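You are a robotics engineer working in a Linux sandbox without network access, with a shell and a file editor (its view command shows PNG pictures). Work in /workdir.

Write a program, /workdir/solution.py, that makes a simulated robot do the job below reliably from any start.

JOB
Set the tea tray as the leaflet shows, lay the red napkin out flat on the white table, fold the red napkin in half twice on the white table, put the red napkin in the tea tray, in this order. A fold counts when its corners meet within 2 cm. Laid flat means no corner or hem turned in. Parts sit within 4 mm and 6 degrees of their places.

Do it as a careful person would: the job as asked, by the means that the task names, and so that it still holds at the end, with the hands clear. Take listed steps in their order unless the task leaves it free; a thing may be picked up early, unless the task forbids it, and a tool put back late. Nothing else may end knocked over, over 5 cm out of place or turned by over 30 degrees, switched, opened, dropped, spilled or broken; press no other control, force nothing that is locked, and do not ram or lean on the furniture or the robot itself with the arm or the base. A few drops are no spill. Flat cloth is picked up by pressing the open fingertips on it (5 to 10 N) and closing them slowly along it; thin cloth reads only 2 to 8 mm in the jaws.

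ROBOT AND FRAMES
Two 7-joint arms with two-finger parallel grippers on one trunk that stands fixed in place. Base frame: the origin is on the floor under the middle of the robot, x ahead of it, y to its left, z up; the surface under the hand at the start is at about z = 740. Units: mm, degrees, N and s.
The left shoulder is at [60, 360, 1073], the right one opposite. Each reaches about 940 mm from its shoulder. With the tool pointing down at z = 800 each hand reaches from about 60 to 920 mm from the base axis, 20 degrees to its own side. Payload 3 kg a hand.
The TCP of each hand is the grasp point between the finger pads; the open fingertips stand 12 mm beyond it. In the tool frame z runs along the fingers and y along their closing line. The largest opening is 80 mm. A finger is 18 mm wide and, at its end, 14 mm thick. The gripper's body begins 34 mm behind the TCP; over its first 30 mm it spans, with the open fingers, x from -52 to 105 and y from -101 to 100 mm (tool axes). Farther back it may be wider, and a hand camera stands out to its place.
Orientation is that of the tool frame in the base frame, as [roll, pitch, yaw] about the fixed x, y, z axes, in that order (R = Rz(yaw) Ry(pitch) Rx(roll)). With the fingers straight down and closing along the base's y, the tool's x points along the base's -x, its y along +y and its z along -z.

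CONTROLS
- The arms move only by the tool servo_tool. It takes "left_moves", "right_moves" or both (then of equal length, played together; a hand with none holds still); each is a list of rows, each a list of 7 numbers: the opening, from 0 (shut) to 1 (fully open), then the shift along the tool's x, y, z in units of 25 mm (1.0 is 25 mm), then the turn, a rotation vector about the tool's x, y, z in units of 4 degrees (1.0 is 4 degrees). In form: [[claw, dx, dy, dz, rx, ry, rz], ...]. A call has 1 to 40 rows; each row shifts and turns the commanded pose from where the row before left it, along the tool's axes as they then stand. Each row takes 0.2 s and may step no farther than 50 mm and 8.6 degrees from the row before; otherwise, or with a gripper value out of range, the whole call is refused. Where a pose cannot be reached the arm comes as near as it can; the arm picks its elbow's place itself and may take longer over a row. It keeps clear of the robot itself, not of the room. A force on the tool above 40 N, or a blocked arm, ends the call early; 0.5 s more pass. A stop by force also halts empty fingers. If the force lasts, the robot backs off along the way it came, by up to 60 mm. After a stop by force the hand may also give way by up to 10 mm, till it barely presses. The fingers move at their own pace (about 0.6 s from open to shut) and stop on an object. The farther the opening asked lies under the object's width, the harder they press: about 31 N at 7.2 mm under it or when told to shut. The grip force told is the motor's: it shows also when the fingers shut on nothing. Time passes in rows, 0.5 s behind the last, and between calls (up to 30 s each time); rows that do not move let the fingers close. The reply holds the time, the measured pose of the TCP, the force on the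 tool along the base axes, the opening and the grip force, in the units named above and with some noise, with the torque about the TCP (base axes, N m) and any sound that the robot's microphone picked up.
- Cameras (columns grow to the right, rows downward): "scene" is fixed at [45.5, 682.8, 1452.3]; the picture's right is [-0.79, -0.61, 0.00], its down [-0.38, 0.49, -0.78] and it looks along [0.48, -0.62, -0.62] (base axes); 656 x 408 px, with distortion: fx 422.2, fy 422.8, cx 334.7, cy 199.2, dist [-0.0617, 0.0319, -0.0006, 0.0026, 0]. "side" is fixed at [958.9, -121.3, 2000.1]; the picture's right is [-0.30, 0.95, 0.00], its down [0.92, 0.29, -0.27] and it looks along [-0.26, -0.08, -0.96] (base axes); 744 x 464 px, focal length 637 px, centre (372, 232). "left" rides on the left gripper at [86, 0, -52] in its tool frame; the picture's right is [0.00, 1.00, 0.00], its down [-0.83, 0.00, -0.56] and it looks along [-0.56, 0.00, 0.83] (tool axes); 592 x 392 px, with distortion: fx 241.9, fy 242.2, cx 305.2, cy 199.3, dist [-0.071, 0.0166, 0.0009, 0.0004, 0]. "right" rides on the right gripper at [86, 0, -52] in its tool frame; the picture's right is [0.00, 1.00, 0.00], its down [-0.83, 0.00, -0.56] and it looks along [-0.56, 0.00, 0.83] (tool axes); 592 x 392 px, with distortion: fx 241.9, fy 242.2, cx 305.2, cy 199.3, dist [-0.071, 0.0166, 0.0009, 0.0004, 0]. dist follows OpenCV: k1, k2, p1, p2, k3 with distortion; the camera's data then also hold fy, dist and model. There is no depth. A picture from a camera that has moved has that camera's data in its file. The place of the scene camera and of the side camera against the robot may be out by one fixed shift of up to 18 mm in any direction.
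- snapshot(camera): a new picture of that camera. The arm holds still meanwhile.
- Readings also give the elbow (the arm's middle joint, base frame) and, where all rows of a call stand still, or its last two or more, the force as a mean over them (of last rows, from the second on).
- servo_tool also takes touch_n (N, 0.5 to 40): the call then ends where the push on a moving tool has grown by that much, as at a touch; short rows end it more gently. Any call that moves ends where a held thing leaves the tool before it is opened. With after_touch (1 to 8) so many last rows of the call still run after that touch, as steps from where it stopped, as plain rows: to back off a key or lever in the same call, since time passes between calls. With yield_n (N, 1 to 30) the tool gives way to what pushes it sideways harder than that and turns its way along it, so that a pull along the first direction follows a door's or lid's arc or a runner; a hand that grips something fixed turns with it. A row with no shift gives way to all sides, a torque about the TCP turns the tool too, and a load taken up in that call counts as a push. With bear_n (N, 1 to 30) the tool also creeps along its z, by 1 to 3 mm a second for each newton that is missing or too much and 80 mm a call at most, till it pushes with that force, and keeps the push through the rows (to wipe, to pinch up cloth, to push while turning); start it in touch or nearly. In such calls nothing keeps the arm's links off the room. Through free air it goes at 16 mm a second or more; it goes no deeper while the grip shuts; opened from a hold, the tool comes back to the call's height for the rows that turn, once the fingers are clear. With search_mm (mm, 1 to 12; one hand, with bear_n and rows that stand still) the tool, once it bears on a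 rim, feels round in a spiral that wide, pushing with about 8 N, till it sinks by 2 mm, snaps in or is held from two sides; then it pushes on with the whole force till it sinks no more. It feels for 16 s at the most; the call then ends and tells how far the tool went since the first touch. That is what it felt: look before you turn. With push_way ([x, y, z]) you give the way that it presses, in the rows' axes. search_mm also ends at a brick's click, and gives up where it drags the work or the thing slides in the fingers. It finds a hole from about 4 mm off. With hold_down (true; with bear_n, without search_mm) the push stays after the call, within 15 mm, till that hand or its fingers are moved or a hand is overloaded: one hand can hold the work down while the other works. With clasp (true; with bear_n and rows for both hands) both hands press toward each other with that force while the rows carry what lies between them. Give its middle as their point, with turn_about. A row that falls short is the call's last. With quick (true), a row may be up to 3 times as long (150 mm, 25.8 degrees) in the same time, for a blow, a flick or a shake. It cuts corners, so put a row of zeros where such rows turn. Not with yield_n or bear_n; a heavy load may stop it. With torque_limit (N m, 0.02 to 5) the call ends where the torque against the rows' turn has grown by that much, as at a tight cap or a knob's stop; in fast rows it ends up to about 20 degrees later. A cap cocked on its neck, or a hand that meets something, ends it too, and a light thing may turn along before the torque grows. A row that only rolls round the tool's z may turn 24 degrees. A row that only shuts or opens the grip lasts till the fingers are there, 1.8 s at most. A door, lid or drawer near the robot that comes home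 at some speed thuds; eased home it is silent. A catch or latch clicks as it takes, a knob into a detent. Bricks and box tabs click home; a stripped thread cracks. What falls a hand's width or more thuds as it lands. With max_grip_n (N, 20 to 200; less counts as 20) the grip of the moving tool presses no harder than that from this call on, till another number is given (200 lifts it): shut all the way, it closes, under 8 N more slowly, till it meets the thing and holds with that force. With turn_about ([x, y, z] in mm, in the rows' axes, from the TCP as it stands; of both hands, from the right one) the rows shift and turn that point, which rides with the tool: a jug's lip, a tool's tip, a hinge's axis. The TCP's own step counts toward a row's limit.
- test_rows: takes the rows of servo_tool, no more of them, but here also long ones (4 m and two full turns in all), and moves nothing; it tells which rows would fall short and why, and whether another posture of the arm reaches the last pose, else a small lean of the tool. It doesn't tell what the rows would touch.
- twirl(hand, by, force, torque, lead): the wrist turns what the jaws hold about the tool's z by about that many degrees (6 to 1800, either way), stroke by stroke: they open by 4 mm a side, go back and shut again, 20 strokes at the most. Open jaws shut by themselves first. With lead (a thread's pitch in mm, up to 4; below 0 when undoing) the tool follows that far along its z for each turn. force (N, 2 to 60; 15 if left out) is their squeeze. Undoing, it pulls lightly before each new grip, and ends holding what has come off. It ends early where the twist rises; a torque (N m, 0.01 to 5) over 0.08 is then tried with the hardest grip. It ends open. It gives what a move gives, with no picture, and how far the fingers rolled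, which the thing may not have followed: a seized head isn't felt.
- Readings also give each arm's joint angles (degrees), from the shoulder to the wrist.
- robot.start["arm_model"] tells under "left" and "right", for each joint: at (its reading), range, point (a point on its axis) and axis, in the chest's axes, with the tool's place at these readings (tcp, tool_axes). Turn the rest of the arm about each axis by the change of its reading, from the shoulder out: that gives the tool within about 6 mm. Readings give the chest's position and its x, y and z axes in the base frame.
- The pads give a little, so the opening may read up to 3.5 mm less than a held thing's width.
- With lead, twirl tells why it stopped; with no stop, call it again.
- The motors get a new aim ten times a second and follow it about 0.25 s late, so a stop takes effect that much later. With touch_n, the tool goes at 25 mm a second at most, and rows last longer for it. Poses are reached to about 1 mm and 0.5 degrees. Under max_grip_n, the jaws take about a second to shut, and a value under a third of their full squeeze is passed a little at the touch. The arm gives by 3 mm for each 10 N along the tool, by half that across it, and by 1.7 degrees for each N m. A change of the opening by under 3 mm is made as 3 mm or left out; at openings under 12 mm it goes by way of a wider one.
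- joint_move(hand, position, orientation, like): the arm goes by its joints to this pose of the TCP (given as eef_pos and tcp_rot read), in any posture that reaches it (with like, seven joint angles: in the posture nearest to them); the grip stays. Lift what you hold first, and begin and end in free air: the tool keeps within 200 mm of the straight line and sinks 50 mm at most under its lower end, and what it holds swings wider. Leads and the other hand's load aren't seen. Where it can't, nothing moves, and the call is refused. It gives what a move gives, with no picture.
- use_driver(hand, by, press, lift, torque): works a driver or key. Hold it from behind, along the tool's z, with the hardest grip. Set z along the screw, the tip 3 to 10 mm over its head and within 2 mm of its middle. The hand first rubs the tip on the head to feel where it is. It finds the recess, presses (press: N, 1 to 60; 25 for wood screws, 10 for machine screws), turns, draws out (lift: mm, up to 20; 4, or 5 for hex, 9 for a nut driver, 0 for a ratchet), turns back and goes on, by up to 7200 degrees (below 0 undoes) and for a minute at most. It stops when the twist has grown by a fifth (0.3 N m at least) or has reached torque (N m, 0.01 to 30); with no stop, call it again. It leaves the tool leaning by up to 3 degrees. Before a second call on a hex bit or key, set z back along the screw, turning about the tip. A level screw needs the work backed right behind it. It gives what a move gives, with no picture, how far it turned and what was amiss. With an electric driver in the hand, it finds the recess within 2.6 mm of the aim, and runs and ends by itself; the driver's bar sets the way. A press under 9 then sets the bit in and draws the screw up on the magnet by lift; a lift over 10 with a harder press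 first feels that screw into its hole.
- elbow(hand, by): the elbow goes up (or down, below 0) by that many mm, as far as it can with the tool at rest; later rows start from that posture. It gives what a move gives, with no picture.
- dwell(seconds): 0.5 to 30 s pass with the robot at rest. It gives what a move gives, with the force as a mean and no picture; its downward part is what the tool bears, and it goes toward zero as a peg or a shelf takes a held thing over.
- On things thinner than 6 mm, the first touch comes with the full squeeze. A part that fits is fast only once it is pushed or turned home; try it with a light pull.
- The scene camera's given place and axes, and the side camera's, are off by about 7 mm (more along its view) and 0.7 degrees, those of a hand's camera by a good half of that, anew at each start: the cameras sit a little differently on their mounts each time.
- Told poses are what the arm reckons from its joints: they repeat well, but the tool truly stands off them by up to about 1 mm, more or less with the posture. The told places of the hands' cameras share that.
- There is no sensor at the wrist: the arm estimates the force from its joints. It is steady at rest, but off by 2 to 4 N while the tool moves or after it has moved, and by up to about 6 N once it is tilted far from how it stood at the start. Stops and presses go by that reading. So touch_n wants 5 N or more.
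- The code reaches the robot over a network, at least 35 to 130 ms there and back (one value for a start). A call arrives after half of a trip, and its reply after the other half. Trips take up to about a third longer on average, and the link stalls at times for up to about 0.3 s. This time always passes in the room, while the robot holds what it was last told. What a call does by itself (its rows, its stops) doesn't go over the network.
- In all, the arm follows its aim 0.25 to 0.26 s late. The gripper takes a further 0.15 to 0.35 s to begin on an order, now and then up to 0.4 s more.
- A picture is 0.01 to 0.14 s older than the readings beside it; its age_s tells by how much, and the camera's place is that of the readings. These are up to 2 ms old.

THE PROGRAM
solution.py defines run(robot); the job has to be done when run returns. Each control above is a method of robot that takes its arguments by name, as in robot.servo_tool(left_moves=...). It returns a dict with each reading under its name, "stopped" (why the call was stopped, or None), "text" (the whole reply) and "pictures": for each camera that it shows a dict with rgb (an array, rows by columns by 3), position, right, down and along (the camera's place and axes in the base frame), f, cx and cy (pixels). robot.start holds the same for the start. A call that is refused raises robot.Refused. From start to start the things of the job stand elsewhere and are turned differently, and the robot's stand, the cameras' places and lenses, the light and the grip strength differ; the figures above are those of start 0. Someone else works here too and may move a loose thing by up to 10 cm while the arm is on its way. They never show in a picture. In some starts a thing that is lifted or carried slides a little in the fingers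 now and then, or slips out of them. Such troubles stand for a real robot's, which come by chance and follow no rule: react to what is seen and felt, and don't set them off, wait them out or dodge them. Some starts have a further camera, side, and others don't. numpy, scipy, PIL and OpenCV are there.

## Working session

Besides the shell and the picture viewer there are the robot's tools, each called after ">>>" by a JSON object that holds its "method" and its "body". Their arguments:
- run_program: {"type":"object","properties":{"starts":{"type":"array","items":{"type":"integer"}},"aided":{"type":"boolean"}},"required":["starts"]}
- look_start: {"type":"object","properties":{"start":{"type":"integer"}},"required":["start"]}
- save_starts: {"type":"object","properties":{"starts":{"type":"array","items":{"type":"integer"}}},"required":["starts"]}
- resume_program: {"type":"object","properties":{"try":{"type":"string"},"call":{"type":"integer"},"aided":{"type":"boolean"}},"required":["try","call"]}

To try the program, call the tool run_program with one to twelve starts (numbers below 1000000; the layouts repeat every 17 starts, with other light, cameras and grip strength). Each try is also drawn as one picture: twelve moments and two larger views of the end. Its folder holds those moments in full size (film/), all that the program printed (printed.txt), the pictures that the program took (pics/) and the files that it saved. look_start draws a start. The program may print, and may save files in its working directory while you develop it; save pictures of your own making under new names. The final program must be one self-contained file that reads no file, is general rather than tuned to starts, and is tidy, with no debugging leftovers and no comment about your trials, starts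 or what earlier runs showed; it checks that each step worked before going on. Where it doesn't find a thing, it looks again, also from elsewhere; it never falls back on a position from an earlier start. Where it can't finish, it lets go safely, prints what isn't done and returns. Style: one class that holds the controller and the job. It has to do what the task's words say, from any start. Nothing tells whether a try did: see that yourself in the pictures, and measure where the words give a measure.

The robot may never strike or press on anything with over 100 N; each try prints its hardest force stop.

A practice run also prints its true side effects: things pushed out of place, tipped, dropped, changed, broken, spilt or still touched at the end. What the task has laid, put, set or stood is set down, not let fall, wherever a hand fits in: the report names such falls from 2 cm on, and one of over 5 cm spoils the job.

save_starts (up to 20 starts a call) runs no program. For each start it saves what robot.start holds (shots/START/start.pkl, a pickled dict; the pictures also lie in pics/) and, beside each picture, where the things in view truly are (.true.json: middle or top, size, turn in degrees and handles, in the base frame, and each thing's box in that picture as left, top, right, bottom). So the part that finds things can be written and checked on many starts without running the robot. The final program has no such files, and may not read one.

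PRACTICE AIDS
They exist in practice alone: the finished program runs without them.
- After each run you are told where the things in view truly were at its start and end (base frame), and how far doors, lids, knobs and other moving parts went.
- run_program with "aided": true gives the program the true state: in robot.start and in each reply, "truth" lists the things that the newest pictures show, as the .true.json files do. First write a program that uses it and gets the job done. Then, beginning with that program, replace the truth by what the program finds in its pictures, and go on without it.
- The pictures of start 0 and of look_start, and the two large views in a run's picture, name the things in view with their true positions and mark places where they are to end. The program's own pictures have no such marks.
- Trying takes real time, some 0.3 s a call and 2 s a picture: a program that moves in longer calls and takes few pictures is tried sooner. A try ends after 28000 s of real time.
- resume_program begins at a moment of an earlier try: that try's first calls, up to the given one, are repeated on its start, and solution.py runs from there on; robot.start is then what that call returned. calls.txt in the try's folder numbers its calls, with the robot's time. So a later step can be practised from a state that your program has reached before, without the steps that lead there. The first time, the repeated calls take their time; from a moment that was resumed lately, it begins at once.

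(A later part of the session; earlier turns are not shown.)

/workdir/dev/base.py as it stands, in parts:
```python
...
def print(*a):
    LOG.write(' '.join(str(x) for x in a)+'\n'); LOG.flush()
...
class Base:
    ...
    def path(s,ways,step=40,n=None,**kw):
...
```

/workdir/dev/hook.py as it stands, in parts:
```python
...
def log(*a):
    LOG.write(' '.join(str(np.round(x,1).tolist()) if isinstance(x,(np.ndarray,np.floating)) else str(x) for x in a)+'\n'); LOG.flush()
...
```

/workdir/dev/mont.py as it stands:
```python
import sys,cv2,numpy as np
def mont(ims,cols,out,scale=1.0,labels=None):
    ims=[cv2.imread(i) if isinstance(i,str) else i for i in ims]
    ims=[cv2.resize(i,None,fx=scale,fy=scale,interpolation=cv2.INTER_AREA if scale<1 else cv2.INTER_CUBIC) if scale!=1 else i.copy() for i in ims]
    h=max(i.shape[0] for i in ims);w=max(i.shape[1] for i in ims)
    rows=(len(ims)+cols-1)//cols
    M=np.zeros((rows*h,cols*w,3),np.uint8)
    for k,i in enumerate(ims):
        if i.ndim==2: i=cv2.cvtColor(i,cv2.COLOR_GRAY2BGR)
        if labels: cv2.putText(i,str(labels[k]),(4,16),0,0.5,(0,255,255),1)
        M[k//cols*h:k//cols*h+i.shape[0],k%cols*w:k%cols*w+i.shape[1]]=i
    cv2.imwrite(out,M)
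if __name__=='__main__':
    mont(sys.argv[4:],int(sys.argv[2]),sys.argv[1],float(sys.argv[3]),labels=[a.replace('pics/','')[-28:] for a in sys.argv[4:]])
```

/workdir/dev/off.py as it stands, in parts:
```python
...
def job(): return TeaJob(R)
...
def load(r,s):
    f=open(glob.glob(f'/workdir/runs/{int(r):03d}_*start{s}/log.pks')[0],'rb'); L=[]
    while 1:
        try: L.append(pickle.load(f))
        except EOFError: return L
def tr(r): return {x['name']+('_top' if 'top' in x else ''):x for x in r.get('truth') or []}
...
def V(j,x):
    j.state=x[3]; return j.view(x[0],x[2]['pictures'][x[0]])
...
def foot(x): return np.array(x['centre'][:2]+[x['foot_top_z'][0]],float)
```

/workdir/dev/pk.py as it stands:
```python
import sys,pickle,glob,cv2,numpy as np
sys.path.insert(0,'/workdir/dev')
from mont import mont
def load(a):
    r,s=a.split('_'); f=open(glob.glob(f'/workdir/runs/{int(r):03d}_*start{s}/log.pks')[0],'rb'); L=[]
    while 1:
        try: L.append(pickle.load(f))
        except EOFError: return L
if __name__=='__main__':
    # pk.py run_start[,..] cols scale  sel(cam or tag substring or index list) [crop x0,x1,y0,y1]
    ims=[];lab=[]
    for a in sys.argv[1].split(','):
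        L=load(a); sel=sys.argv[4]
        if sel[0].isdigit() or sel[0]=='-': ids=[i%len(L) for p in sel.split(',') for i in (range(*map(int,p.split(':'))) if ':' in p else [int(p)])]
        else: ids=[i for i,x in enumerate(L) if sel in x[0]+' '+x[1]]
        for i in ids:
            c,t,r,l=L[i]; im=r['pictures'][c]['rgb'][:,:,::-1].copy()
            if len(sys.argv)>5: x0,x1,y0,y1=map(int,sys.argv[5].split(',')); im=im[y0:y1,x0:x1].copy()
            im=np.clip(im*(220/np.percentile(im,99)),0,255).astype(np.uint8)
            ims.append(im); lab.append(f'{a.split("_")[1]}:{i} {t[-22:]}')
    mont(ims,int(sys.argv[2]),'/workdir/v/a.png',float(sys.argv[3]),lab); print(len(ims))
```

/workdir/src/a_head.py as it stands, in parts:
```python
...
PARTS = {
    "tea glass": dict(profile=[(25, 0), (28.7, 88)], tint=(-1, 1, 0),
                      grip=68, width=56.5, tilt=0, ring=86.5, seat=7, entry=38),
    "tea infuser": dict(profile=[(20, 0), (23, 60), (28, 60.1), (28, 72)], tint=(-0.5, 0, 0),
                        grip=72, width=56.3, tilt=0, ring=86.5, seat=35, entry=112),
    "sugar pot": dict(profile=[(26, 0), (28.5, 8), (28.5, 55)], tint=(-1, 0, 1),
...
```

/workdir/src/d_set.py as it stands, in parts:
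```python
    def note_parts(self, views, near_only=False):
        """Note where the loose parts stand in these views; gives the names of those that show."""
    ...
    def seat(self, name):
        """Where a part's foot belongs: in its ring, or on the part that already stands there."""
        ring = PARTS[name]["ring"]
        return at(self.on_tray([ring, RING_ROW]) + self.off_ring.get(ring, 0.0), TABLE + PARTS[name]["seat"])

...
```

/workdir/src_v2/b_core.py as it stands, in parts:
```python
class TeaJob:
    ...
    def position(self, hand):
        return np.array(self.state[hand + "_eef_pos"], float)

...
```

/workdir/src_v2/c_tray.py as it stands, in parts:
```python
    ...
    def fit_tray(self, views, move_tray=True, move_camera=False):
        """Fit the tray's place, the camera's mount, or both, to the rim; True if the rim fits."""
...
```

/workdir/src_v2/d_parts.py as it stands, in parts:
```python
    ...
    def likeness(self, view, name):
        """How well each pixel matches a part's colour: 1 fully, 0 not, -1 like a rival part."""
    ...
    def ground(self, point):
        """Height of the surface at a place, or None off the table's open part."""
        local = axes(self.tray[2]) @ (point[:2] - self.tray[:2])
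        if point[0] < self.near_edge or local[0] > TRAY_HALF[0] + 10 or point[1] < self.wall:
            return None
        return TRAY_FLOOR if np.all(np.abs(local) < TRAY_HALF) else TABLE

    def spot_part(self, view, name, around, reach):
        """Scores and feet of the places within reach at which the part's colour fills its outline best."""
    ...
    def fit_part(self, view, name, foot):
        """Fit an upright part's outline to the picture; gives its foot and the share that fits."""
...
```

```bash
cd /workdir; cat src/f_fold.py src/g_job.py; cat dev/hook.py dev/nap_dev.py dev/e40.py dev/off.py
```

```text
    def pat(self, hand, napkin, corners, level):
        """Pat those corners that are within reach down to a level, so that none stands up."""
        for corner in corners:
            spot = at(corner + unit(napkin["centre"] - corner) * 10, level)
            for tilt in (0, 12, -12, 25):
                pose = tool(0, tilt)
                low = spot - pose[:, 2] * (TOUCH - TABLE) + [0, 0, abs(tilt) / 6]
                if self.strain(hand, low + [0, 0, 30], pose) == 0:
                    if self.fly(hand, low + [0, 0, 40], pose, 0.0):
                        self.go(hand, (low, None, None), step=10, rest=0, touch_n=8)
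                        self.go(hand, (low + [0, 0, 40], None, None), step=10, rest=0)
                    break

    # --------------------------------------------------------------- folding

    def has_cloth(self, hand, least=0.8):
        return least < self.opening(hand) < 14

    def hem_middles(self, napkin):
        """Middles of the left and right hems, from two opposite views in which the camera's errors cancel."""
        middles, frame = [], axes(napkin["yaw"])
        for yaw in (90, -90):
            seen = self.see_napkin("left", napkin["centre"], yaw)
            for halfway in (seen["corners"][[1, 0]] + seen["corners"][[2, 3]]) / 2:
                local = (seen["outline"] - halfway) @ frame.T
                middles.append(halfway + frame[1] * np.median(local[np.all(np.abs(local) < [20, 60], axis=1), 1]))
        return np.mean([middles[:2], middles[2:]], axis=0)

    def first_fold(self, napkin, least):
        """Pinch the middles of two opposite hems, lift, and lay the two halves down together."""
        along, across = axes(napkin["yaw"])
        grips = dict(zip(HANDS, self.hem_middles(napkin) + along * 1.5 + np.outer([-9, 9], across)))
        poses = {"left": tool(napkin["yaw"] - 90), "right": tool(napkin["yaw"] + 90)}

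        def both(*points, **options):
            return self.move({hand: [(at(grips[hand] + along * shift, TOUCH + height), poses[hand], None)
                                     for shift, height in points] for hand in HANDS}, **options)

        if not all(self.fly(hand, at(grips[hand], TOUCH + 35), poses[hand], 0.5) for hand in HANDS):
            raise RuntimeError("the napkin's hems are out of reach")
        both((0, 7.5), rest=0)
        self.move({hand: [(None, None, None), (None, None, 0.0)] for hand in HANDS},
                  least=[7, 6], rest=3, bear_n=7)
        if all([self.has_cloth(hand, least) for hand in HANDS]):
            both((0, 5), (0, 5), (0, 35), least=[1, 2, 4], rest=0)
            hang, ahead = NAPKIN / 2 - 15, max(0.0, 520 - napkin["centre"][0])
            if both((0, 60), (0, hang + 50), (35 + ahead, hang + 50), (35 + ahead, hang + 25), step=20):
                both((ahead + 20, hang), (ahead - 25, 0.72 * hang), (ahead - 0.8 * hang, 25),
                     (ahead - hang, 8), step=15)
        self.move({hand: [(None, None, 0.4), (None, None, None),
                          (self.position(hand) + [0, 0, 70], None, None)] for hand in HANDS},
                  least=[1, 2, 4], rest=0)

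    def pad_pose(self, tip, way, lean, yaw, width=0.0):
        """Pose with the rear fingertip at tip and the hand leaning toward the level direction way."""
        leaning = turn(np.cross([0, 0, 1], at(way, 0)), lean)
        return tip + leaning @ at(way * width / 2, TOUCH - TABLE), leaning @ tool(yaw), width / 80

    def end_of(self, napkin, sign):
        """Middle of the napkin's far (sign 1) or near (sign -1) end."""
        along, across = frame = axes(napkin["yaw"])
        local = (napkin["outline"] - napkin["centre"]) @ frame.T * [sign, 1]
        hem = local[(local[:, 0] > 0) & (np.abs(local[:, 1]) < 30), 0]
        sides = local[np.abs(local[:, 0] - np.median(hem) + 25) < 15, 1]
        return napkin["centre"] + along * sign * np.median(hem) + across * (sides.min() + sides.max()) / 2

    def near_end(self, strip):
        """Where the middle of the strip's near end would lie if it did not droop over the table's edge."""
        along, seen = axes(strip["yaw"])[0], self.end_of(strip, -1)
        return seen + along * ((self.end_of(strip, 1) - seen) @ along - NAPKIN - 2.5)

    def hang_over_edge(self, hand, napkin, y, yaw, overhang):
        """Slide the napkin till its near end (at yaw 0) or corner (at yaw 45) is past the table's edge.

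        Gives the napkin as it then lies, and that end or corner.
        """
        for attempt in range(7):
            end = napkin["outline"][napkin["outline"][:, 0].argmin()] if yaw else self.near_end(napkin)
            goal = np.array([self.near_edge - overhang + (napkin["centre"] - end)[0], y])
            spin = wrap(yaw - napkin["yaw"], 90)
            if np.all(np.abs(napkin["centre"] - goal) < [3 + attempt / 3, 15]) and abs(spin) < (4 if yaw else 2.5):
                return napkin, end
            self.slide(hand, napkin["centre"], goal, spin)
            napkin = self.see_napkin(hand, goal)
        raise RuntimeError("the napkin does not slide to the table's edge")

    def edge_pose(self, hand, y, tip, lean, width=0.0):
        """Pose with the rear fingertip at tip, which is counted ahead and up from the table's edge."""
        return self.pad_pose(np.array([self.near_edge + tip[0], y, TABLE + tip[1]]), np.array([1.0, 0.0]),
                             lean, 90 if hand == "right" else -90, width)

    def scoop(self, hand, y, least):
        """Raise an overhanging end with one pad and shut on its faces; lets go if the jaws read under least."""
        if not self.fly(hand, *self.edge_pose(hand, y, (-32, 45), -12, 79), clear=TABLE + 130):
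            raise RuntimeError("the table's edge is out of reach")
        for low, lean in ((-32, -32), (-28, -32), (-23, -32), (-23, -28), (-23, -23)):
            way = [self.edge_pose(hand, y, (-32, -2), -12, 79),
                   self.edge_pose(hand, y, (-29, 0.6 * low - 4), low + 5, 79),
                   *[self.edge_pose(hand, y, tip, low if tip[1] < -10 else lean, 79) for tip in SCOOP[:-1]]]
            if self.in_reach(hand, way):
                break
        if self.go(hand, *way, step=6, rest=1, touch_n=18):
            widths = np.linspace(79, 0, 11)
            self.go(hand, *[self.edge_pose(hand, y, tip, lean, widths[max(0, i - 2)])[:2] + (widths[min(i, 10)] / 80,)
                            for i, tip in enumerate(np.linspace(*SCOOP[-2:], 13)) if i], step=6)
            if self.has_cloth(hand, least):
                return True
        self.let_go(hand, y)
        return False

    def let_go(self, hand, y):
        """Open the jaws at the table's edge and draw the pad out from under the cloth."""
        self.go(hand, self.edge_pose(hand, y, (0, 14), -20, 79), self.edge_pose(hand, y, (-20, 4), -16, 79),
                self.edge_pose(hand, y, (-40, 0), -12, 79), self.edge_pose(hand, y, (-40, 45), -12, 79),
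                least=[10, 4, 4, 2])

    def let_down(self, hand, tip, way, yaw):
        """Lean forward, open the front finger away from the held hem so that it sinks flat, and rise."""
        self.go(hand, self.pad_pose(tip + [0, 0, 2], way, 20, yaw), least=6)
        self.go(hand, (None, None, 0.2), rest=4)
        self.go(hand, self.pad_pose(tip + [0, 0, 10], way, 12, yaw, 56), least=6, rest=4)
        self.go(hand, self.pad_pose(tip + [0, 0, 70], way, 0, yaw, 56), least=3, rest=0)

    def far_hem(self, hand, strip):
        """How far the strip's far hem now lies ahead of its place in strip, or NaN if it does not show."""
        far = self.end_of(strip, 1)
        outline = self.red_outline(self.look(hand), far)[0]
        local = np.empty((0, 2)) if outline is None else (outline - far) @ axes(strip["yaw"]).T
        hem = local[(np.abs(local[:, 0] + 12) < 30) & (np.abs(local[:, 1]) < 30), 0]
        return np.median(hem) if len(hem) > 20 else np.nan

    def second_fold(self, hand, strip, least):
        """Take the strip's near end at the table's edge and carry it over onto the far end; True if it held.

        The strip is first drawn taut; two pictures from one place tell how far that shifts the far end.
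        The hand leans back all the way, so that the free corners trail and are not tucked under.
        """
        ahead, yaw, (along, across) = np.array([1.0, 0.0]), 90 if hand == "right" else -90, axes(strip["yaw"])
        far, start = self.end_of(strip, 1), np.array([self.near_edge - 3, self.near_end(strip)[1]])

        def arch(goal, shares):
            heights = TABLE + np.interp(shares, [0, 0.2, 0.65, 1], [16, 65, 65, 24])
            leans = np.interp(shares, [0, 0.15, 0.7, 1], [-20, -25, -25, -14])
            return [self.pad_pose(at(start + (goal - start) * share, z), ahead, lean, yaw)
                    for share, z, lean in zip(shares, heights, leans)]

        rise = arch(far - along * 40, np.linspace(0, 0.6, 10))
        self.fly(hand, *rise[-1])
        before = self.far_hem(hand, strip)
        if not self.scoop(hand, start[1], least):
            return False
        self.go(hand, rise[0], step=4)
        self.go(hand, *rise[1:], step=20)
        drawn = np.nan_to_num(before - self.far_hem(hand, strip), nan=8.5)
        goal = far - along * (drawn + 26) + across * 3
        self.dbg = (drawn, before, 0, goal)
        self.go(hand, *arch(goal, np.linspace(0.6, 1, 8)[1:]), step=20)
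        self.let_down(hand, at(goal, TABLE + 14), ahead, yaw)
        return True

    def carry_to_tray(self, corner, least):
        """Take the folded napkin by its loose corners and lay it down on the free part of the tray."""
        if not self.scoop("right", corner[1], least):
            return False
        start = np.array([self.near_edge + 9, corner[1], TABLE + 20])
        back, way, yaw, hang = np.array([-1.0, 0.0]), unit([-1.0, 1.0]) @ axes(self.tray[2]), 45 + self.tray[2], 195.0
        goal = at(self.on_tray([0, 55]) + way * 78, TRAY_FLOOR + 14)

        def over(behind, above, lean):
            return self.pad_pose(goal + at(-way * behind, above), way, lean, yaw)

        self.go("right", self.pad_pose(start + [30, 0, 70], back, 10, 90),
                self.pad_pose(at(start + [90, 0, 0], TABLE + hang + 55), back, 0, 90),
                over(hang + 15, hang + 30, 0), step=15)
        self.go("right", *[over(behind * hang, above * hang, lean) for behind, above, lean in (
            (1.0, 0.9, 0), (0.75, 0.65, 4), (0.45, 0.37, 8), (0.2, 0.13, 10), (0, 0, 12))], step=12)
        self.let_down("right", goal, way, yaw)
        return True

    # --------------------------------------------------------------- the job

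    def set_tray(self):
        self.survey()
        for name in PARTS:
            self.set_part(name)
        self.park("right")

    def survey_left(self):
        """Set the left camera true and measure the free part of the table with it."""
        view = self.look_from("left", (-90, 400), 335, 0, 15)
        self.calibrate("left", [((-60, 185), 200, 45, 20), ((-40, 190), 170, 90, 20),
                                ((-80, 120), 250, 105, 22)])
        self.left_edge = self.find_edge("left", view, (-100, 300), (0, 1))
        error = self.find_edge("left", view, (-160, 350), (-1, 0)) - self.near_edge
        if abs(error) < 10:
            self.mount["left"][:3] -= view["axes"][:, 0] * error

    def edge_work(self):
        """The hand that reaches the whole strip when it lies at the near edge, and where along the edge."""
        y = self.tray[1] + 285
        if np.linalg.norm([self.near_edge + 297, y] - SHOULDER["right"]) < 760:
            return "right", y
        return "left", max(y, 110.0)

    def lay_out(self):
        self.survey_left()
        self.napkin = self.lay_flat(self.see_napkin("left", self.work_spot()))

    def has_size(self, *size):
        """Whether the napkin was last seen as a neat oblong of about these shares of its side."""
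        excess = np.sort(self.napkin["size"]) - np.multiply(size, NAPKIN)
        return np.all((excess > -12) & (excess < 28)) and self.napkin["gaps"].max() < 24

    def fold_once(self):
        for least in (1.65, 1.55, 0.8, 0.8):
            self.first_fold(self.napkin, least)
            self.park("right")
            self.napkin = self.see_napkin("left", self.work_spot())
            if self.has_size(0.5, 1):
                return
            self.napkin = self.lay_flat(self.napkin)
        raise RuntimeError("the first fold does not take")

    def fold_twice(self):
        hand, y = self.edge_work()
        if hand == "right":
            self.park("left")
        spot = np.array([self.near_edge + NAPKIN / 2 + 25, max(y, self.napkin["centre"][1])])
        self.slide(hand, self.napkin["centre"], spot, 90 - self.napkin["yaw"])
        self.napkin = self.see_napkin(hand, spot)
        for least in (1.95, 1.85, 0.8, 0.8):
            strip = self.hang_over_edge(hand, self.napkin, y, 0, 22)[0]
            carried = self.second_fold(hand, strip, least)
            self.napkin = self.see_napkin(hand, strip["centre"] + [70 * carried, 0])
            if self.napkin["size"][0] < 0.9 * NAPKIN:
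                break
        self.pat(hand, self.napkin, self.napkin["corners"][2:3], TABLE + 5)
        self.napkin = self.see_napkin(hand, self.napkin["centre"])
        if not self.has_size(0.5, 0.5):
            raise RuntimeError("the corners of the second fold do not meet")

    def put_away(self):
        hand, y = self.edge_work()
        spot = np.array([self.near_edge + 125, y + 25])
        self.slide(hand, self.napkin["centre"], spot, 135 - self.napkin["yaw"])
        self.park("left")
        for least in (2.75, 2.4, 0.8, 0.8):
            corner = self.hang_over_edge("right", self.see_napkin("right", spot), y, 45, 29)[1]
            if self.carry_to_tray(corner, least):
                break
        else:
            raise RuntimeError("the folded napkin cannot be picked up")
        self.napkin = self.see_napkin("right", self.on_tray([-20, 48]))
        self.pat("right", self.napkin, self.napkin["corners"][1:2], TRAY_FLOOR + 4)
        self.napkin = self.see_napkin("right", self.on_tray([-20, 48]))
        inside = np.all(np.abs((self.napkin["outline"] - self.tray[:2]) @ axes(self.tray[2]).T) < TRAY_HALF)
        if not (inside and self.has_size(0.5, 0.5)):
            raise RuntimeError("the napkin does not lie folded within the tray")

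    def check_tray(self):
        view = self.look_from("right", (-10, -70), 180, 0, 25)
        for name in ("tea infuser", "sugar pot lid", "milk jug"):
            foot, share = self.fit_part(view, name, self.seat(name))
            if share < 0.3 or np.linalg.norm(foot - self.seat(name)) > 4:
                raise RuntimeError(f"the {name} is no longer seen in its place")

    def withdraw(self):
        """Set down whatever a hand still holds and take both hands clear."""
        for hand in HANDS:
            if self.claw[hand] == 0 and self.opening(hand) > 0.8:
                self.go(hand, (at(self.position(hand), TOUCH + 2), None, None), step=5, touch_n=6)
                self.go(hand, (None, None, 1.0), least=4, rest=4)
            self.park(hand)

    def do_job(self):
        steps = (("set the tea tray", self.set_tray), ("lay the napkin flat", self.lay_out),
                 ("fold it once", self.fold_once), ("fold it again", self.fold_twice),
                 ("put it in the tray", self.put_away), ("check the tea set", self.check_tray))
        for number, (_, step) in enumerate(steps):
            try:
                step()
            except (RuntimeError, self.robot.Refused) as trouble:
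                print(f"Not done: {', '.join(words for words, _ in steps[number:])}; {trouble}.")
                break
        else:
            print("The tray is set, and the napkin lies folded in it.")
        self.withdraw()


def run(robot):
    TeaJob(robot).do_job()

import pickle, time
LOG=open('log.txt','w')
def log(*a):
    LOG.write(' '.join(str(np.round(x,1).tolist()) if isinstance(x,(np.ndarray,np.floating)) else str(x) for x in a)+'\n'); LOG.flush()
GLASS={(531,30):0,(505,-33):1,(459,-109):2,(481,-27):3,(372,-89):4,(466,-47):5,(416,10):6,(322,116):7,(434,-35):8,(511,-114):9,(419,82):10,(480,73):11,(501,-24):12,(483,23):13,(481,67):14,(387,93):15,(406,2):16}
class Spy:
    def __init__(s,r): s.r=r; s.start=r.start; s.Refused=r.Refused; s.T={}; s.pics=[]; s.last=r.start; s.note(r.start); s.n=0; s.tag=''
    def note(s,r):
        for x in r.get('truth') or []: s.T[x['name']+('_top' if 'top' in x else '')]=x
    def __getattr__(s,k):
        def call(**kw):
            r=getattr(s.r,k)(**kw); s.n+=1
            import sys; f=sys._getframe(1); chain=[]
            while f and len(chain)<5: chain.append(f.f_code.co_name); f=f.f_back
            chain=[c for c in chain if c not in('move','go','look','fly','run','<module>','_run_code')]
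            if k=='snapshot':
                s.note(r); s.pics.append((kw['camera'],'/'.join(chain)+s.tag,r,{a:b for a,b in s.last.items() if a!='pictures'}))
                with open('log.pks','ab') as o: pickle.dump(s.pics[-1],o)
                log(f'  #{s.n} snap',kw['camera'],len(s.pics)-1,'/'.join(chain))
            elif k=='servo_tool':
                s.last=r
                for h in('left','right'):
                    if h+'_moves' in kw: log(f"  #{s.n} [{r['clock']:.0f}] {'/'.join(chain[:2])} {h} n={len(kw[h+'_moves'])} {r[h+'_eef_pos']} {r[h+'_tcp_rot']} F {r[h+'_contact_force']} open {r[h+'_opening']}",'STOP '+r['stopped'][:110] if r['stopped'] else '')
                ex=[l[:200] for l in r['text'].split('\n') if not l.startswith(('left_','right_','left joints','right joints','clock','chest','head','stop'))]
                if ex: log('     TEXT',ex)
            elif k in('joint_move','elbow'):
                s.last=r; h=kw['hand']; log(f"  #{s.n} [{r['clock']:.0f}] {k} {'/'.join(chain[:2])} {h} {r[h+'_eef_pos']} {r[h+'_tcp_rot']} J {r[h+'_joint angles']}",'STOP '+r['stopped'][:110] if r['stopped'] else '')
            return r
        return call
import json
class Dev(TeaJob):
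    def aided(s): return bool(s.robot.T)
    def see_napkin(s,hand,around,yaw=0.0):
        n=super().see_napkin(hand,around,yaw); s.short(n); return n
    def in_reach(s,hand,way):
        r=super().in_reach(hand,way)
        if not r: log('R',s.robot.test_rows(**{hand + "_moves": s.rows(hand, way, [2] * len(way))})['text'][:400].replace('\n',' '))
        return r
    def first_fold(s,n,least):
        s.G=0; super().first_fold(n,least); s.G=1
    def tent(s):
        s.robot.tag=' tent'; s.robot.snapshot(camera='left'); s.robot.snapshot(camera='right'); s.robot.tag=''
    def rel(s,hand,tag):
        s.robot.tag=' '+tag; s.robot.snapshot(camera=hand); s.robot.tag=''
        if s.aided():
            C=np.array(s.robot.T['red napkin']['own_corners']); L=(C-s.position(hand))@s.orientation(hand)
            log('T',tag,hand,'open',s.opening(hand),'lean %.0f'%np.degrees(np.arcsin(s.orientation(hand)[0,2])),' '.join('(%d,%d,%d)'%(l[0],l[1],12-l[2]) for l in L if np.linalg.norm(l)<130))
    def has_cloth(s,h,least=0.8):
        r=super().has_cloth(h,least); x=''
        if getattr(s,'G',1): s.rel(h,'scooped')
        log('H',h,s.opening(h),x,'' if r else 'EMPTY'); return r
    def short(s,n):
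        x=''
        if 'red napkin' in s.robot.T:
            t=s.robot.T['red napkin']; C=np.array(t['own_corners']); x=str(C[1,:2].astype(int))+' '.join('(%d,%d,%d)'%tuple(c) for c in (C-[*C[1,:2],740]))+f" top {t['top_z']} max {np.linalg.norm(C[:,None]-C,axis=2).max():.0f}"
        log('N',f"c{np.round(n['centre']-s.tray[:2])} yaw {n['yaw']} size {n['size'].round()} gap {n['gaps'].max():.0f} area {n['area']/310**2:.2f} |",x)
    def tf(s,name):
        t=s.robot.T.get(name); return np.array(t['centre'][:2]+[t['foot_top_z'][0]],float) if t else np.full(3,np.nan)
    def hover(s,name,f):
        p=super().hover(name,f); log('P hover',name,s.feet[name],'err',s.feet[name]-s.tf(name),p,'clear %.0f'%s.clearance(name,s.feet[name]+[0,0,PARTS[name]['grip']],tool(*p))); return p
    def take(s,name,p):
        r=super().take(name,p)
        if not r: log('P TAKE FAILED',name)
        return r
    def carry(s,name,*a):
        r=super().carry(name,*a)
        if not r: log('P CARRY FAILED',name)
        return r
    def set_aside(s,name,t): log('P ASIDE',name); return super().set_aside(name,t)
    def second_fold(s,hand,strip,least):
        s.dbg=(0,0,0,0); s.keep(); r=super().second_fold(hand,strip,least); s.keep(); log('F2 drawn %.1f depth %.1f n %d'%s.dbg[:3],'goal',s.dbg[3],'ends',s.end_of(strip,-1),s.end_of(strip,1)); return r
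    def keep(s):
        if s.aided(): log('C',np.array(s.robot.T['red napkin']['own_corners'],int).tolist())
    def search_part(s,name): log('P SEARCH',name); return super().search_part(name)
    def lower(s,name,foot):
        r=super().lower(name,foot)
        if r>4.5: log('P HIGH',name,'%.1f'%r)
        return r
    def settle(s,name,high):
        n=s.robot.n; r=super().settle(name,high); t=s.robot.T.get('tea tray')
        log('P sits',name,r,'high %.1f'%high,'RETAKEN'*(s.robot.n>n+1),'off',s.off_ring.get(PARTS[name]['ring']),*(('true',s.tf(name)-[t['centre'][0]+PARTS[name]['ring'],t['centre'][1]-129,740+PARTS[name]['seat']],s.robot.T[name]['tilt']) if t and name in s.robot.T else ())); return r
    def note(s,tag):
        t=s.robot.T.get('tea tray')
        log('S',tag,s.robot.n,'tray',s.tray,t and t['centre'],'edges',np.array([s.near_edge or np.nan,s.left_edge or np.nan,s.wall])-s.tray[[0,1,1]],'mount',s.mount['right'],s.mount['left'])
        pickle.dump({k:v for k,v in s.__dict__.items() if k not in('robot','state')},open(f'state_{s.robot.n}.pk','wb'))
    def restore(s,*paths):
        s.robot.snapshot(camera='scene'); t=np.array(s.robot.T["white table_top"]["top"][:2])-[50,93]
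        D=min((pickle.load(open('/workdir/runs/'+p+'.pk','rb')) for p in paths),key=lambda d:np.linalg.norm(d['tray'][:2]-t))
        s.__dict__.update(D); s.claw={h:min(1,s.opening(h)/80) for h in HANDS}
    def auto(s,run,tag):
        import glob
        s.robot.snapshot(camera='scene'); here=np.array([s.position(h) for h in HANDS]); best=None
        t=np.array(s.robot.T["white table_top"]["top"][:2])-[50,93]; clock=s.robot.start['clock']
        for d in glob.glob(f'/workdir/runs/{run:03d}_*'):
            for l in open(d+'/log.txt'):
                if l.startswith('S '+tag):
                    k=int(l.split(' tray')[0].split()[-1]); D=pickle.load(open(f'{d}/state_{k}.pk','rb'))
                    e=np.linalg.norm(D['tray'][:2]-t)+abs(json.load(open(glob.glob(d+'/pics/*scene.json')[0]))['f']-s.fx())*100
                    if best is None or e<best[0]: best=(e,D,d)
        s.__dict__.update(best[1]); s.claw={h:min(1,s.opening(h)/80) for h in HANDS}; log('S restored',best[2][-8:],best[0])
    def fx(s): return s.robot.pics[0][2]['pictures']['scene']['f']
    def now(s,tag,cam='scene'):
        s.robot.snapshot(camera=cam); t=s.robot.T['red napkin']; C=np.array(t['own_corners']); log('C',tag,C.astype(int).tolist(),t['top_z'],'max %.0f'%np.linalg.norm(C[:,None]-C,axis=2).max()); return C
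def counter():
    import os
    for i in range(1000):
        try: os.close(os.open(f'/workdir/dev/cnt/{i}',os.O_CREAT|os.O_EXCL)); return i
        except FileExistsError: pass
def run(robot):
    s=Dev(Spy(robot))
    try:
        for f,tag in((s.set_tray,'set'),(s.lay_out,'flat'),(s.fold_once,'fold1'),(s.fold_twice,'fold2'),(s.put_away,'end'),(s.check_tray,'ok')):
            f(); s.note(tag)
    except RuntimeError as e: log('S FAILED',e)
    s.withdraw()
"""offline access to the job class"""
import glob,pickle,numpy as np,cv2,sys
sys.path.insert(0,'/workdir/dev')
from mont import mont
src=''.join(open(f).read() for f in sorted(glob.glob('/workdir/src/[a-g]_*.py')))
exec(compile(src,'src','exec'),globals())
class R: start={}
def job(): return TeaJob(R)
def old(s): return pickle.load(open(f'/workdir/runs/006_start{s}/log.pkl','rb'))
def load(r,s):
    f=open(glob.glob(f'/workdir/runs/{int(r):03d}_*start{s}/log.pks')[0],'rb'); L=[]
    while 1:
        try: L.append(pickle.load(f))
        except EOFError: return L
def tr(r): return {x['name']+('_top' if 'top' in x else ''):x for x in r.get('truth') or []}
def show(v): return np.clip(v['rgb'][:,:,::-1]*220,0,255).astype(np.uint8).copy()
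OLD=(17,18,19,20,24,26,28,31)
np.set_printoptions(precision=1,suppress=True,linewidth=200)
def V(j,x):
    j.state=x[3]; return j.view(x[0],x[2]['pictures'][x[0]])
_C={}
def cal(s):
    L=old(s); j=job(); T={}
    for x in L[:9]: T.update(tr(x[2]))
    j.tray=np.array(T['tea tray']['centre'][:2]+[0.]); g=lambda tag:[V(j,x) for x in L if x[1]==tag and x[0]=='right']
    j.fit_tray(g('survey')+g('over')+g('tray'),True,True); return j,L,T
def foot(x): return np.array(x['centre'][:2]+[x['foot_top_z'][0]],float)
```

```bash
cd /workdir; d=$(ls -d runs/076_*start104); grep -n -E "^P |^S |snap" $d/log.txt | cut -c1-200 | head -90; cat $d/printed.txt | tail -30
```

```text
4:  #4 snap right 0 find_tray/survey/set_tray
6:  #6 snap right 1 look_from/calibrate/survey/set_tray
8:  #8 snap right 2 look_from/calibrate/survey/set_tray
10:  #10 snap right 3 look_from/calibrate/survey/set_tray
12:  #12 snap right 4 look_from/calibrate/survey/set_tray
14:  #14 snap right 5 look_from/calibrate/survey/set_tray
16:  #16 snap right 6 look_from/find_edge/survey/set_tray
18:  #18 snap right 7 hover/hover/set_part/set_tray
19:P hover tea glass [459.7, -108.8, 740.0] err [0.7, 0.2, 0.0] (0, 0) clear 29
25:  #24 snap right 8 put_in/set_part/set_tray
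29:  #28 snap right 9 settle/settle/set_part/set_tray
30:P sits tea glass True high 0.9  off [-1.5, 0.1] true [-1.5, 0.0, 0.0] 0
32:  #30 snap right 10 hover/hover/set_part/set_tray
34:  #32 snap right 11 hover/hover/set_part/set_tray
35:P SEARCH tea infuser
37:  #34 snap right 12 look_from/search_part/search_part/hover
39:  #36 snap right 13 hover/hover/set_part/set_tray
40:P SEARCH tea infuser
42:  #38 snap right 14 look_from/search_part/search_part/hover
44:  #40 snap right 15 hover/hover/set_part/set_tray
45:P SEARCH tea infuser
47:  #42 snap right 16 look_from/search_part/search_part/hover
49:  #44 snap right 17 hover/hover/set_part/set_tray
50:P SEARCH tea infuser
52:  #46 snap right 18 look_from/search_part/search_part/hover
54:  #48 snap right 19 hover/hover/set_part/set_tray
55:P SEARCH tea infuser
57:  #50 snap right 20 look_from/search_part/search_part/hover
59:  #52 snap right 21 hover/hover/set_part/set_tray
60:S FAILED the tea infuser does not show clearly
```

```bash
cd /workdir; python dev/pk.py 76_104 3 1 4,10,11,12,13,15; d=$(ls -d runs/076_*start104); sed -n 28,45p $d/log.txt | cut -c1-220
```

```text
6
  #27 [53] release/set_part right n=10 [761.9, -439.1, 900.0] [-179.8, 0.0, 180.0] F [-0.7, 1.5, -0.2] open 79.6 
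  #28 snap right 9 settle/settle/set_part/set_tray
P sits tea glass True high 0.9  off [-1.5, 0.1] true [-1.5, 0.0, 0.0] 0
  #29 [56] hover/hover right n=10 [479.1, -539.3, 856.4] [-180.0, 0.1, -179.9] F [-5.6, 0.5, -2.2] open 79.6 
  #30 snap right 10 hover/hover/set_part/set_tray
  #31 [60] hover/hover right n=10 [441.1, -487.9, 856.9] [179.7, -0.1, -135.0] F [-1.2, 0.2, -0.7] open 79.6 
  #32 snap right 11 hover/hover/set_part/set_tray
P SEARCH tea infuser
  #33 [63] look_from/search_part right n=10 [544.9, -450.4, 980.2] [-179.8, -19.9, 179.8] F [-0.4, -1.3, -1.4] open 79.6 
  #34 snap right 12 look_from/search_part/search_part/hover
  #35 [66] hover/hover right n=8 [439.8, -489.3, 856.4] [180.0, 0.0, -149.8] F [-2.3, 0.6, -1.2] open 79.6 
  #36 snap right 13 hover/hover/set_part/set_tray
P SEARCH tea infuser
  #37 [69] look_from/search_part right n=8 [544.9, -450.7, 980.4] [180.0, -19.9, 179.7] F [-4.5, 0.6, -2.2] open 79.6 
  #38 snap right 14 look_from/search_part/search_part/hover
  #39 [72] hover/hover right n=8 [441.0, -489.4, 857.2] [-179.8, -0.1, -149.8] F [-2.4, -0.6, -1.9] open 79.6 
  #40 snap right 15 hover/hover/set_part/set_tray
P SEARCH tea infuser
```

View /workdir/v/a.png

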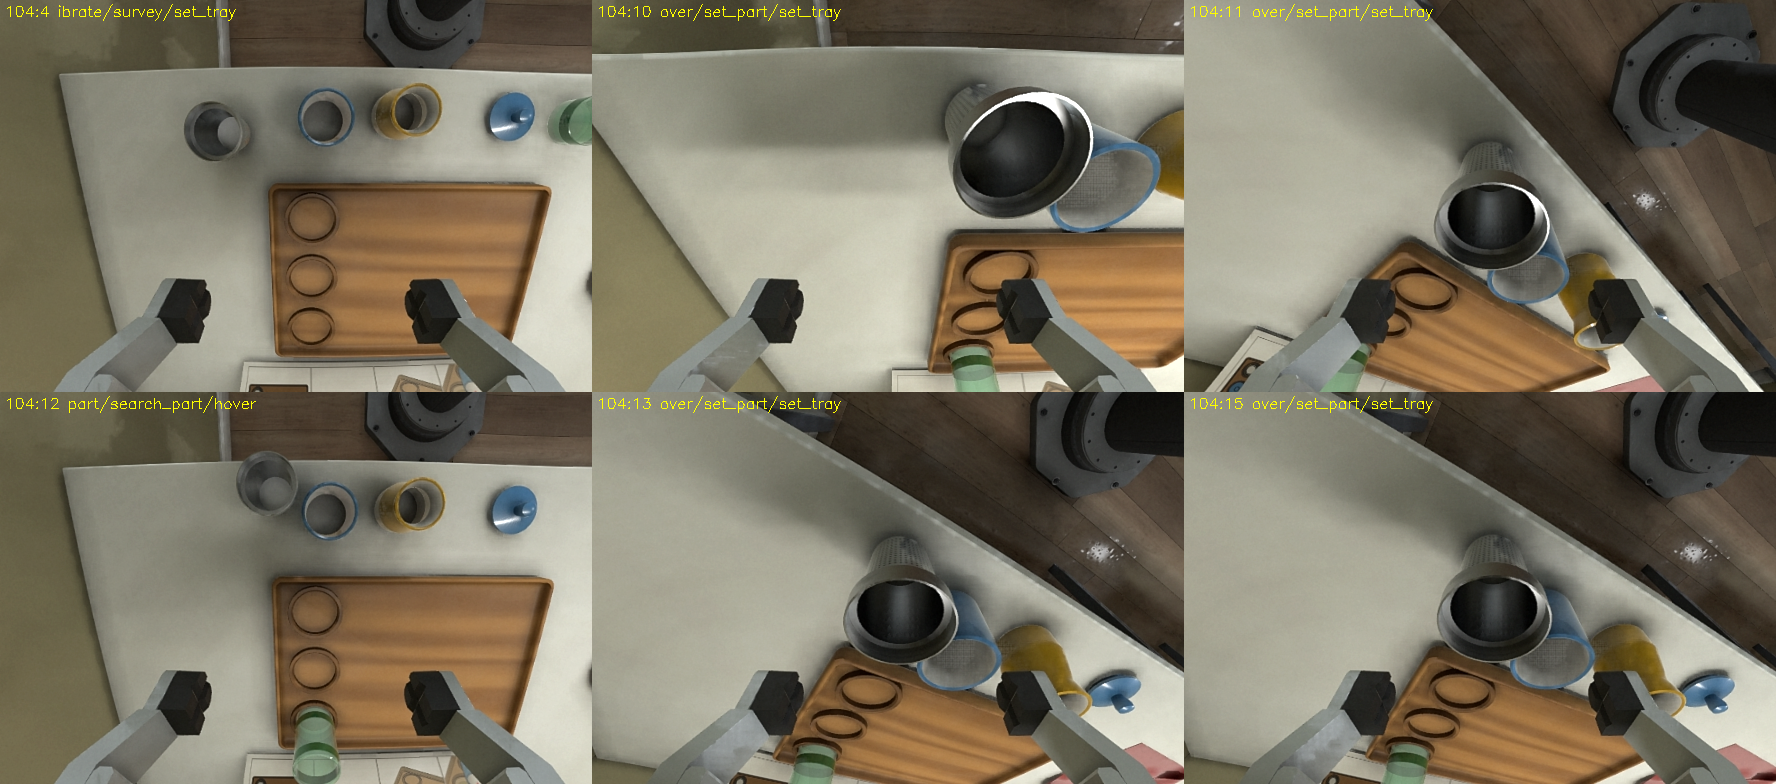

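```bash
cd /workdir/dev; cat > t104.py <<'E'
from off import *
L=load(76,104); j=job()
T={}
for x in L[:8]: T.update(tr(x[2]))
vs=[V(j,x) for x in L]
j.tray=np.array(T['tea tray']['centre'][:2]+[0.]); j.fit_tray(vs[1:6],True,True)
j.near_edge=j.tray[0]-274; j.wall=j.tray[1]-450
j.note_parts(vs[4:6]); print(j.feet)
j.done=['tea glass']; j.feet['tea glass']=j.seat('tea glass')
ims=[]
for i in (10,11,12,13,15):
    v=vs[i]; t=tr(L[i][2]).get('tea infuser'); print(i,'true',foot(t), 'pot', j.feet['sugar pot'])
    sp=j.spot_part(v,'tea infuser',np.array([441,-489.]),160)
    for sc,f in sp: 
        ff,sh=j.fit_part(v,'tea infuser',f); print('   ',round(sc,2),f,ff,round(sh,2))
    print('   direct',j.fit_part(v,'tea infuser',foot(t)))
    ims.append(np.repeat(np.uint8(np.clip(j.likeness(v,'tea infuser')*127+127,0,255))[...,None],3,2))
mont(ims,3,'/workdir/v/a.png',1,[str(i) for i in range(5)])
E
python t104.py
```

```text
{'milk jug': array([ 458.5, -339.4,  740. ]), 'sugar pot': array([ 464.6, -427.2,  740. ]), 'sugar pot lid': array([ 455.9, -192.3,  740. ]), 'tea glass': array([ 459.7, -109.4,  740. ]), 'tea infuser': array([ 479. , -538.9,  740. ])}
10 true [ 440. -488.  740.] pot [ 464.6 -427.2  740. ]
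    0.36 [ 438. -495.  740.] [ 438.3 -492.3  740. ] 0.17
    0.28 [ 432. -510.  740.] [ 431.6 -509.4  740. ] 0.03
    0.24 [ 411. -510.  740.] [ 411.5 -509.9  740. ] 0.03
   direct (array([ 440.8, -488.5,  740. ]), np.float64(0.5328467153284672))
11 true [ 440. -488.  740.] pot [ 464.6 -427.2  740. ]
    0.3 [ 432. -498.  740.] [ 430.6 -500.   740. ] 0.15
    0.29 [ 399. -513.  740.] [ 397.8 -513.5  740. ] 0.04
    0.24 [ 423. -513.  740.] [ 422.3 -515.1  740. ] 0.11
   direct (array([ 440.4, -488.5,  740. ]), np.float64(0.5138888888888888))
12 true [ 440. -488.  740.] pot [ 464.6 -427.2  740. ]
    0.44 [ 438. -492.  740.] [ 440.4 -489.3  740. ] 0.61
    0.39 [ 393. -375.  740.] [ 391.4 -374.5  740. ] 0.08
    0.31 [ 387. -315.  740.] [ 388.7 -319.   740. ] 0.13
   direct (array([ 440.4, -489.3,  740. ]), np.float64(0.6236559139784946))
13 true [ 440. -488.  740.] pot [ 464.6 -427.2  740. ]
    0.32 [ 384. -516.  740.] [ 383.1 -515.9  740. ] 0.11
    0.28 [ 423. -495.  740.] [ 425.4 -492.3  740. ] 0.19
    0.25 [ 462. -489.  740.] [ 459.4 -489.4  740. ] 0.14
   direct (array([ 440.2, -488.6,  740. ]), np.float64(0.541095890410959))
15 true [ 440. -488.  740.] pot [ 464.6 -427.2  740. ]
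    0.35 [ 387. -519.  740.] [ 388.1 -520.3  740. ] 0.03
    0.27 [ 465. -486.  740.] [ 460.  -485.5  740. ] 0.16
    0.26 [ 423. -495.  740.] [ 425.6 -492.4  740. ] 0.16
   direct (array([ 440.3, -488.4,  740. ]), np.float64(0.5104895104895105))
```

View /workdir/v/a.png

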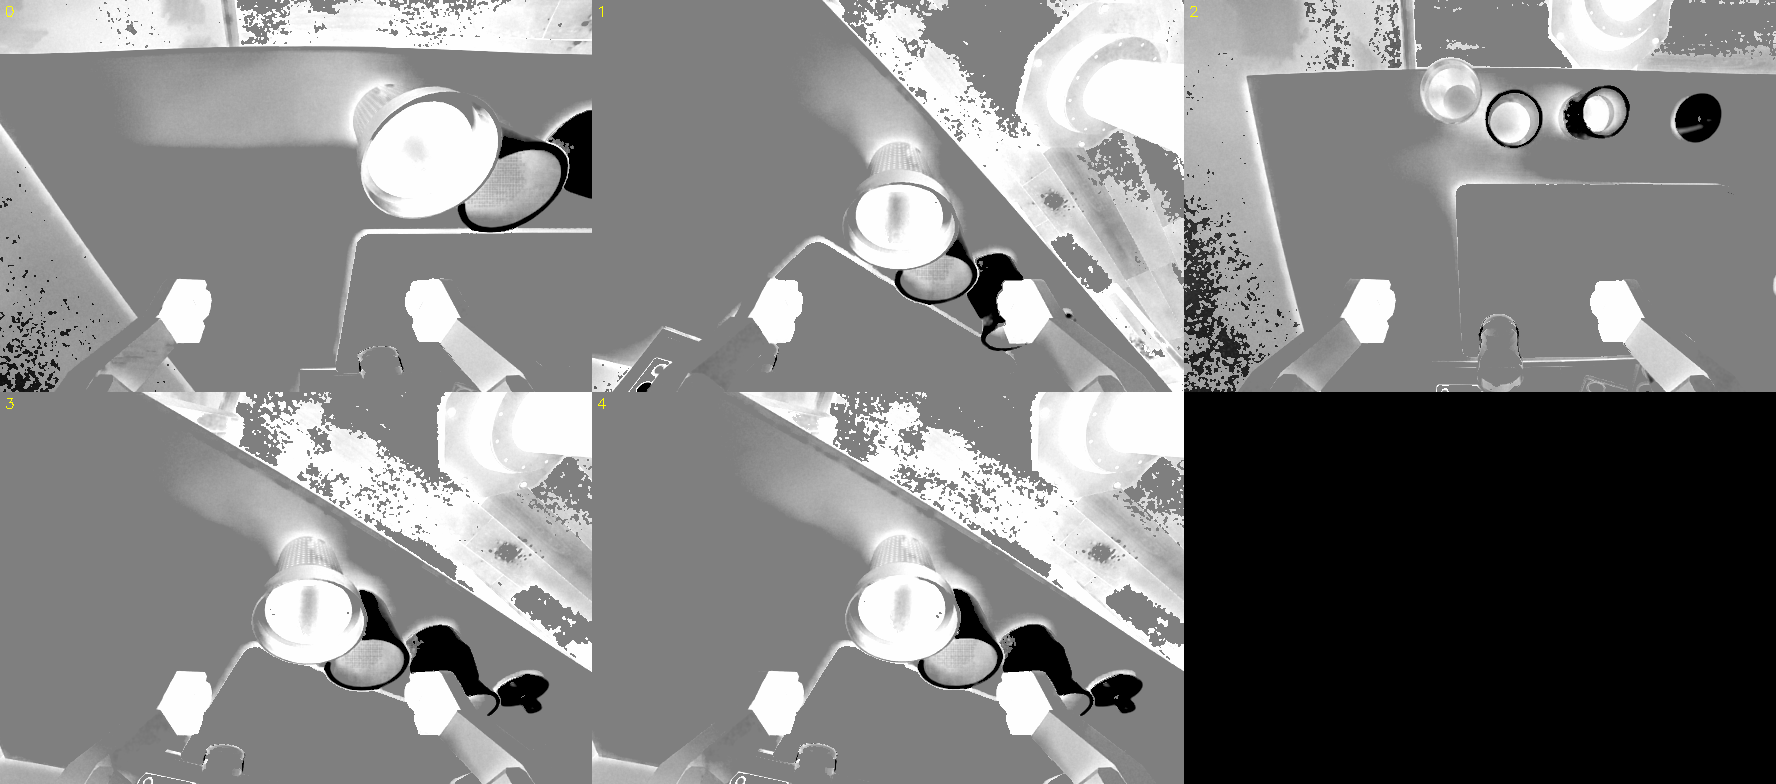

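```bash
cd /workdir/dev; cat > thov.py <<'E'
from off import *
import os,re
from multiprocessing import Pool
def one(d):
    st=sorted(glob.glob(d+'/state_*.pk'),key=lambda p:int(p.split('_')[-1][:-3]))
    if not st or not os.path.exists(d+'/log.pks'): return []
    f=open(d+'/log.pks','rb'); L=[]
    while 1:
        try: L.append(pickle.load(f))
        except EOFError: break
    if not any('hover' in x[1] for x in L): return []
    j=job(); D=pickle.load(open(st[0],'rb')); j.__dict__.update({k:D[k] for k in('tray','mount','white','near_edge','wall')})
    out=[]; rng=np.random.default_rng(0)
    for i,x in enumerate(L):
        if 'hover' not in x[1] or 'search' in x[1] or 'look_from' in x[1]: continue
        T=tr(x[2]); v=V(j,x); p=j.position('right')
        for n in PARTS:
            if n in T and T[n].get('tilt',0)<5 and T[n]['foot_top_z'][0]<750:
                ft=foot(T[n]); dd=np.linalg.norm(ft[:2]-p[:2])
                if dd<170:
                    g,sh=j.fit_part(v,n,ft+[*rng.normal(0,1,2),0]); out.append((n,'true',dd,sh,np.linalg.norm(g-ft),d[-14:],i))
                    a=rng.uniform(0,6.3); r=rng.uniform(15,100); w=ft+[r*np.cos(a),r*np.sin(a),0]
                    if j.ground(w) is not None and np.linalg.norm(w[:2]-p[:2])<170:
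                        g,sh=j.fit_part(v,n,w); out.append((n,'wrong',dd,sh,np.linalg.norm(g-ft),d[-14:],i))
    return out
if __name__=='__main__':
    ds=[d for d in sorted(glob.glob('/workdir/runs/0[67]*'))]
    R_=sum(Pool(os.cpu_count()).map(one,ds),[]); pickle.dump(R_,open('thov.pk','wb'))
    for n in PARTS:
        t=np.array([r[3] for r in R_ if r[0]==n and r[1]=='true' and r[2]<12]); w=np.array([r[3] for r in R_ if r[0]==n and r[1]=='wrong' and r[4]>4])
        print(n,len(t),np.percentile(t,[0,2,10,50])*100,'wrong',len(w),np.percentile(w,[50,90,99,100])*100)
E
nproc; time python thov.py
```

```text
2
tea glass 76 [35.4 36.  44.8 54.2] wrong 83 [14.9 21.8 31.  51.6]
tea infuser 68 [46.7 48.7 51.7 58. ] wrong 72 [ 5.7 11.1 15.2 16.9]
sugar pot 71 [53.6 54.9 59.2 66.9] wrong 121 [ 4.3  9.4 16.2 17.9]
sugar pot lid 73 [ 98.9  99.  100.  100. ] wrong 115 [ 5.3  9.6 14.  15.1]
milk jug 74 [66.9 68.1 70.1 75. ] wrong 191 [ 4.2 10.1 22.5 23.5]
real	0m13.469s
user	0m20.991s
sys	0m2.602s
```

```bash
cd /workdir/dev; python - <<'E'
import pickle,numpy as np
R=pickle.load(open('thov.pk','rb'))
for r in sorted([r for r in R if r[0]=='tea glass' and r[1]=='true' and r[2]<12],key=lambda r:r[3])[:8]: print(r)
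for r in sorted([r for r in R if r[0]=='tea glass' and r[1]=='wrong' and r[4]>4],key=lambda r:-r[3])[:5]: print(r)
for n in ('tea glass','tea infuser','sugar pot','sugar pot lid','milk jug'):
    print(n,np.percentile([r[4] for r in R if r[0]==n and r[1]=='true' and r[2]<12],[50,90,100]).round(1))
E
```

```text
('tea glass', 'true', np.float64(1.4317821063276381), np.float64(0.35443037974683544), np.float64(0.7113495340906569), 'ns/063_start40', 7)
('tea glass', 'true', np.float64(1.0295630140986802), np.float64(0.35668789808917195), np.float64(0.9593405134946258), 'ns/061_start40', 7)
('tea glass', 'true', np.float64(2.4839484696748264), np.float64(0.3630573248407643), np.float64(0.8419685912293161), 'ns/069_start40', 7)
('tea glass', 'true', np.float64(1.7029386365926407), np.float64(0.379746835443038), np.float64(0.8554986676492161), 'ns/062_start40', 7)
('tea glass', 'true', np.float64(0.8944271909999286), np.float64(0.38271604938271603), np.float64(0.502772122875833), 'ns/072_start58', 7)
('tea glass', 'true', np.float64(1.88679622641134), np.float64(0.38271604938271603), np.float64(0.36728513807515456), 'ns/076_start97', 7)
('tea glass', 'true', np.float64(0.5830951894845304), np.float64(0.40993788819875776), np.float64(0.5688752136835038), 'ns/061_start46', 7)
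('tea glass', 'true', np.float64(0.22360679774996628), np.float64(0.44654088050314467), np.float64(1.1191944674448913), 'ns/074_start96', 7)
('tea glass', 'wrong', np.float64(75.6463482264676), np.float64(0.515527950310559), np.float64(4.689539596594841), 'ns/069_start37', 7)
('tea glass', 'wrong', np.float64(1.2165525060596332), np.float64(0.26506024096385544), np.float64(9.601982876043962), 'ns/061_start42', 7)
('tea glass', 'wrong', np.float64(54.0418356460992), np.float64(0.2535211267605634), np.float64(12.24886947614244), 'ns/073_start72', 7)
('tea glass', 'wrong', np.float64(2.4839484696748264), np.float64(0.25301204819277107), np.float64(19.994815036018032), 'ns/069_start40', 7)
('tea glass', 'wrong', np.float64(88.6889508337989), np.float64(0.25162337662337664), np.float64(6.0643115711872), 'ns/073_start69', 7)
tea glass [0.8 1.4 1.7]
tea infuser [0.8 1.5 2.4]
sugar pot [1.  1.7 2.1]
sugar pot lid [0.9 1.7 2.8]
milk jug [0.9 1.7 2.4]
```

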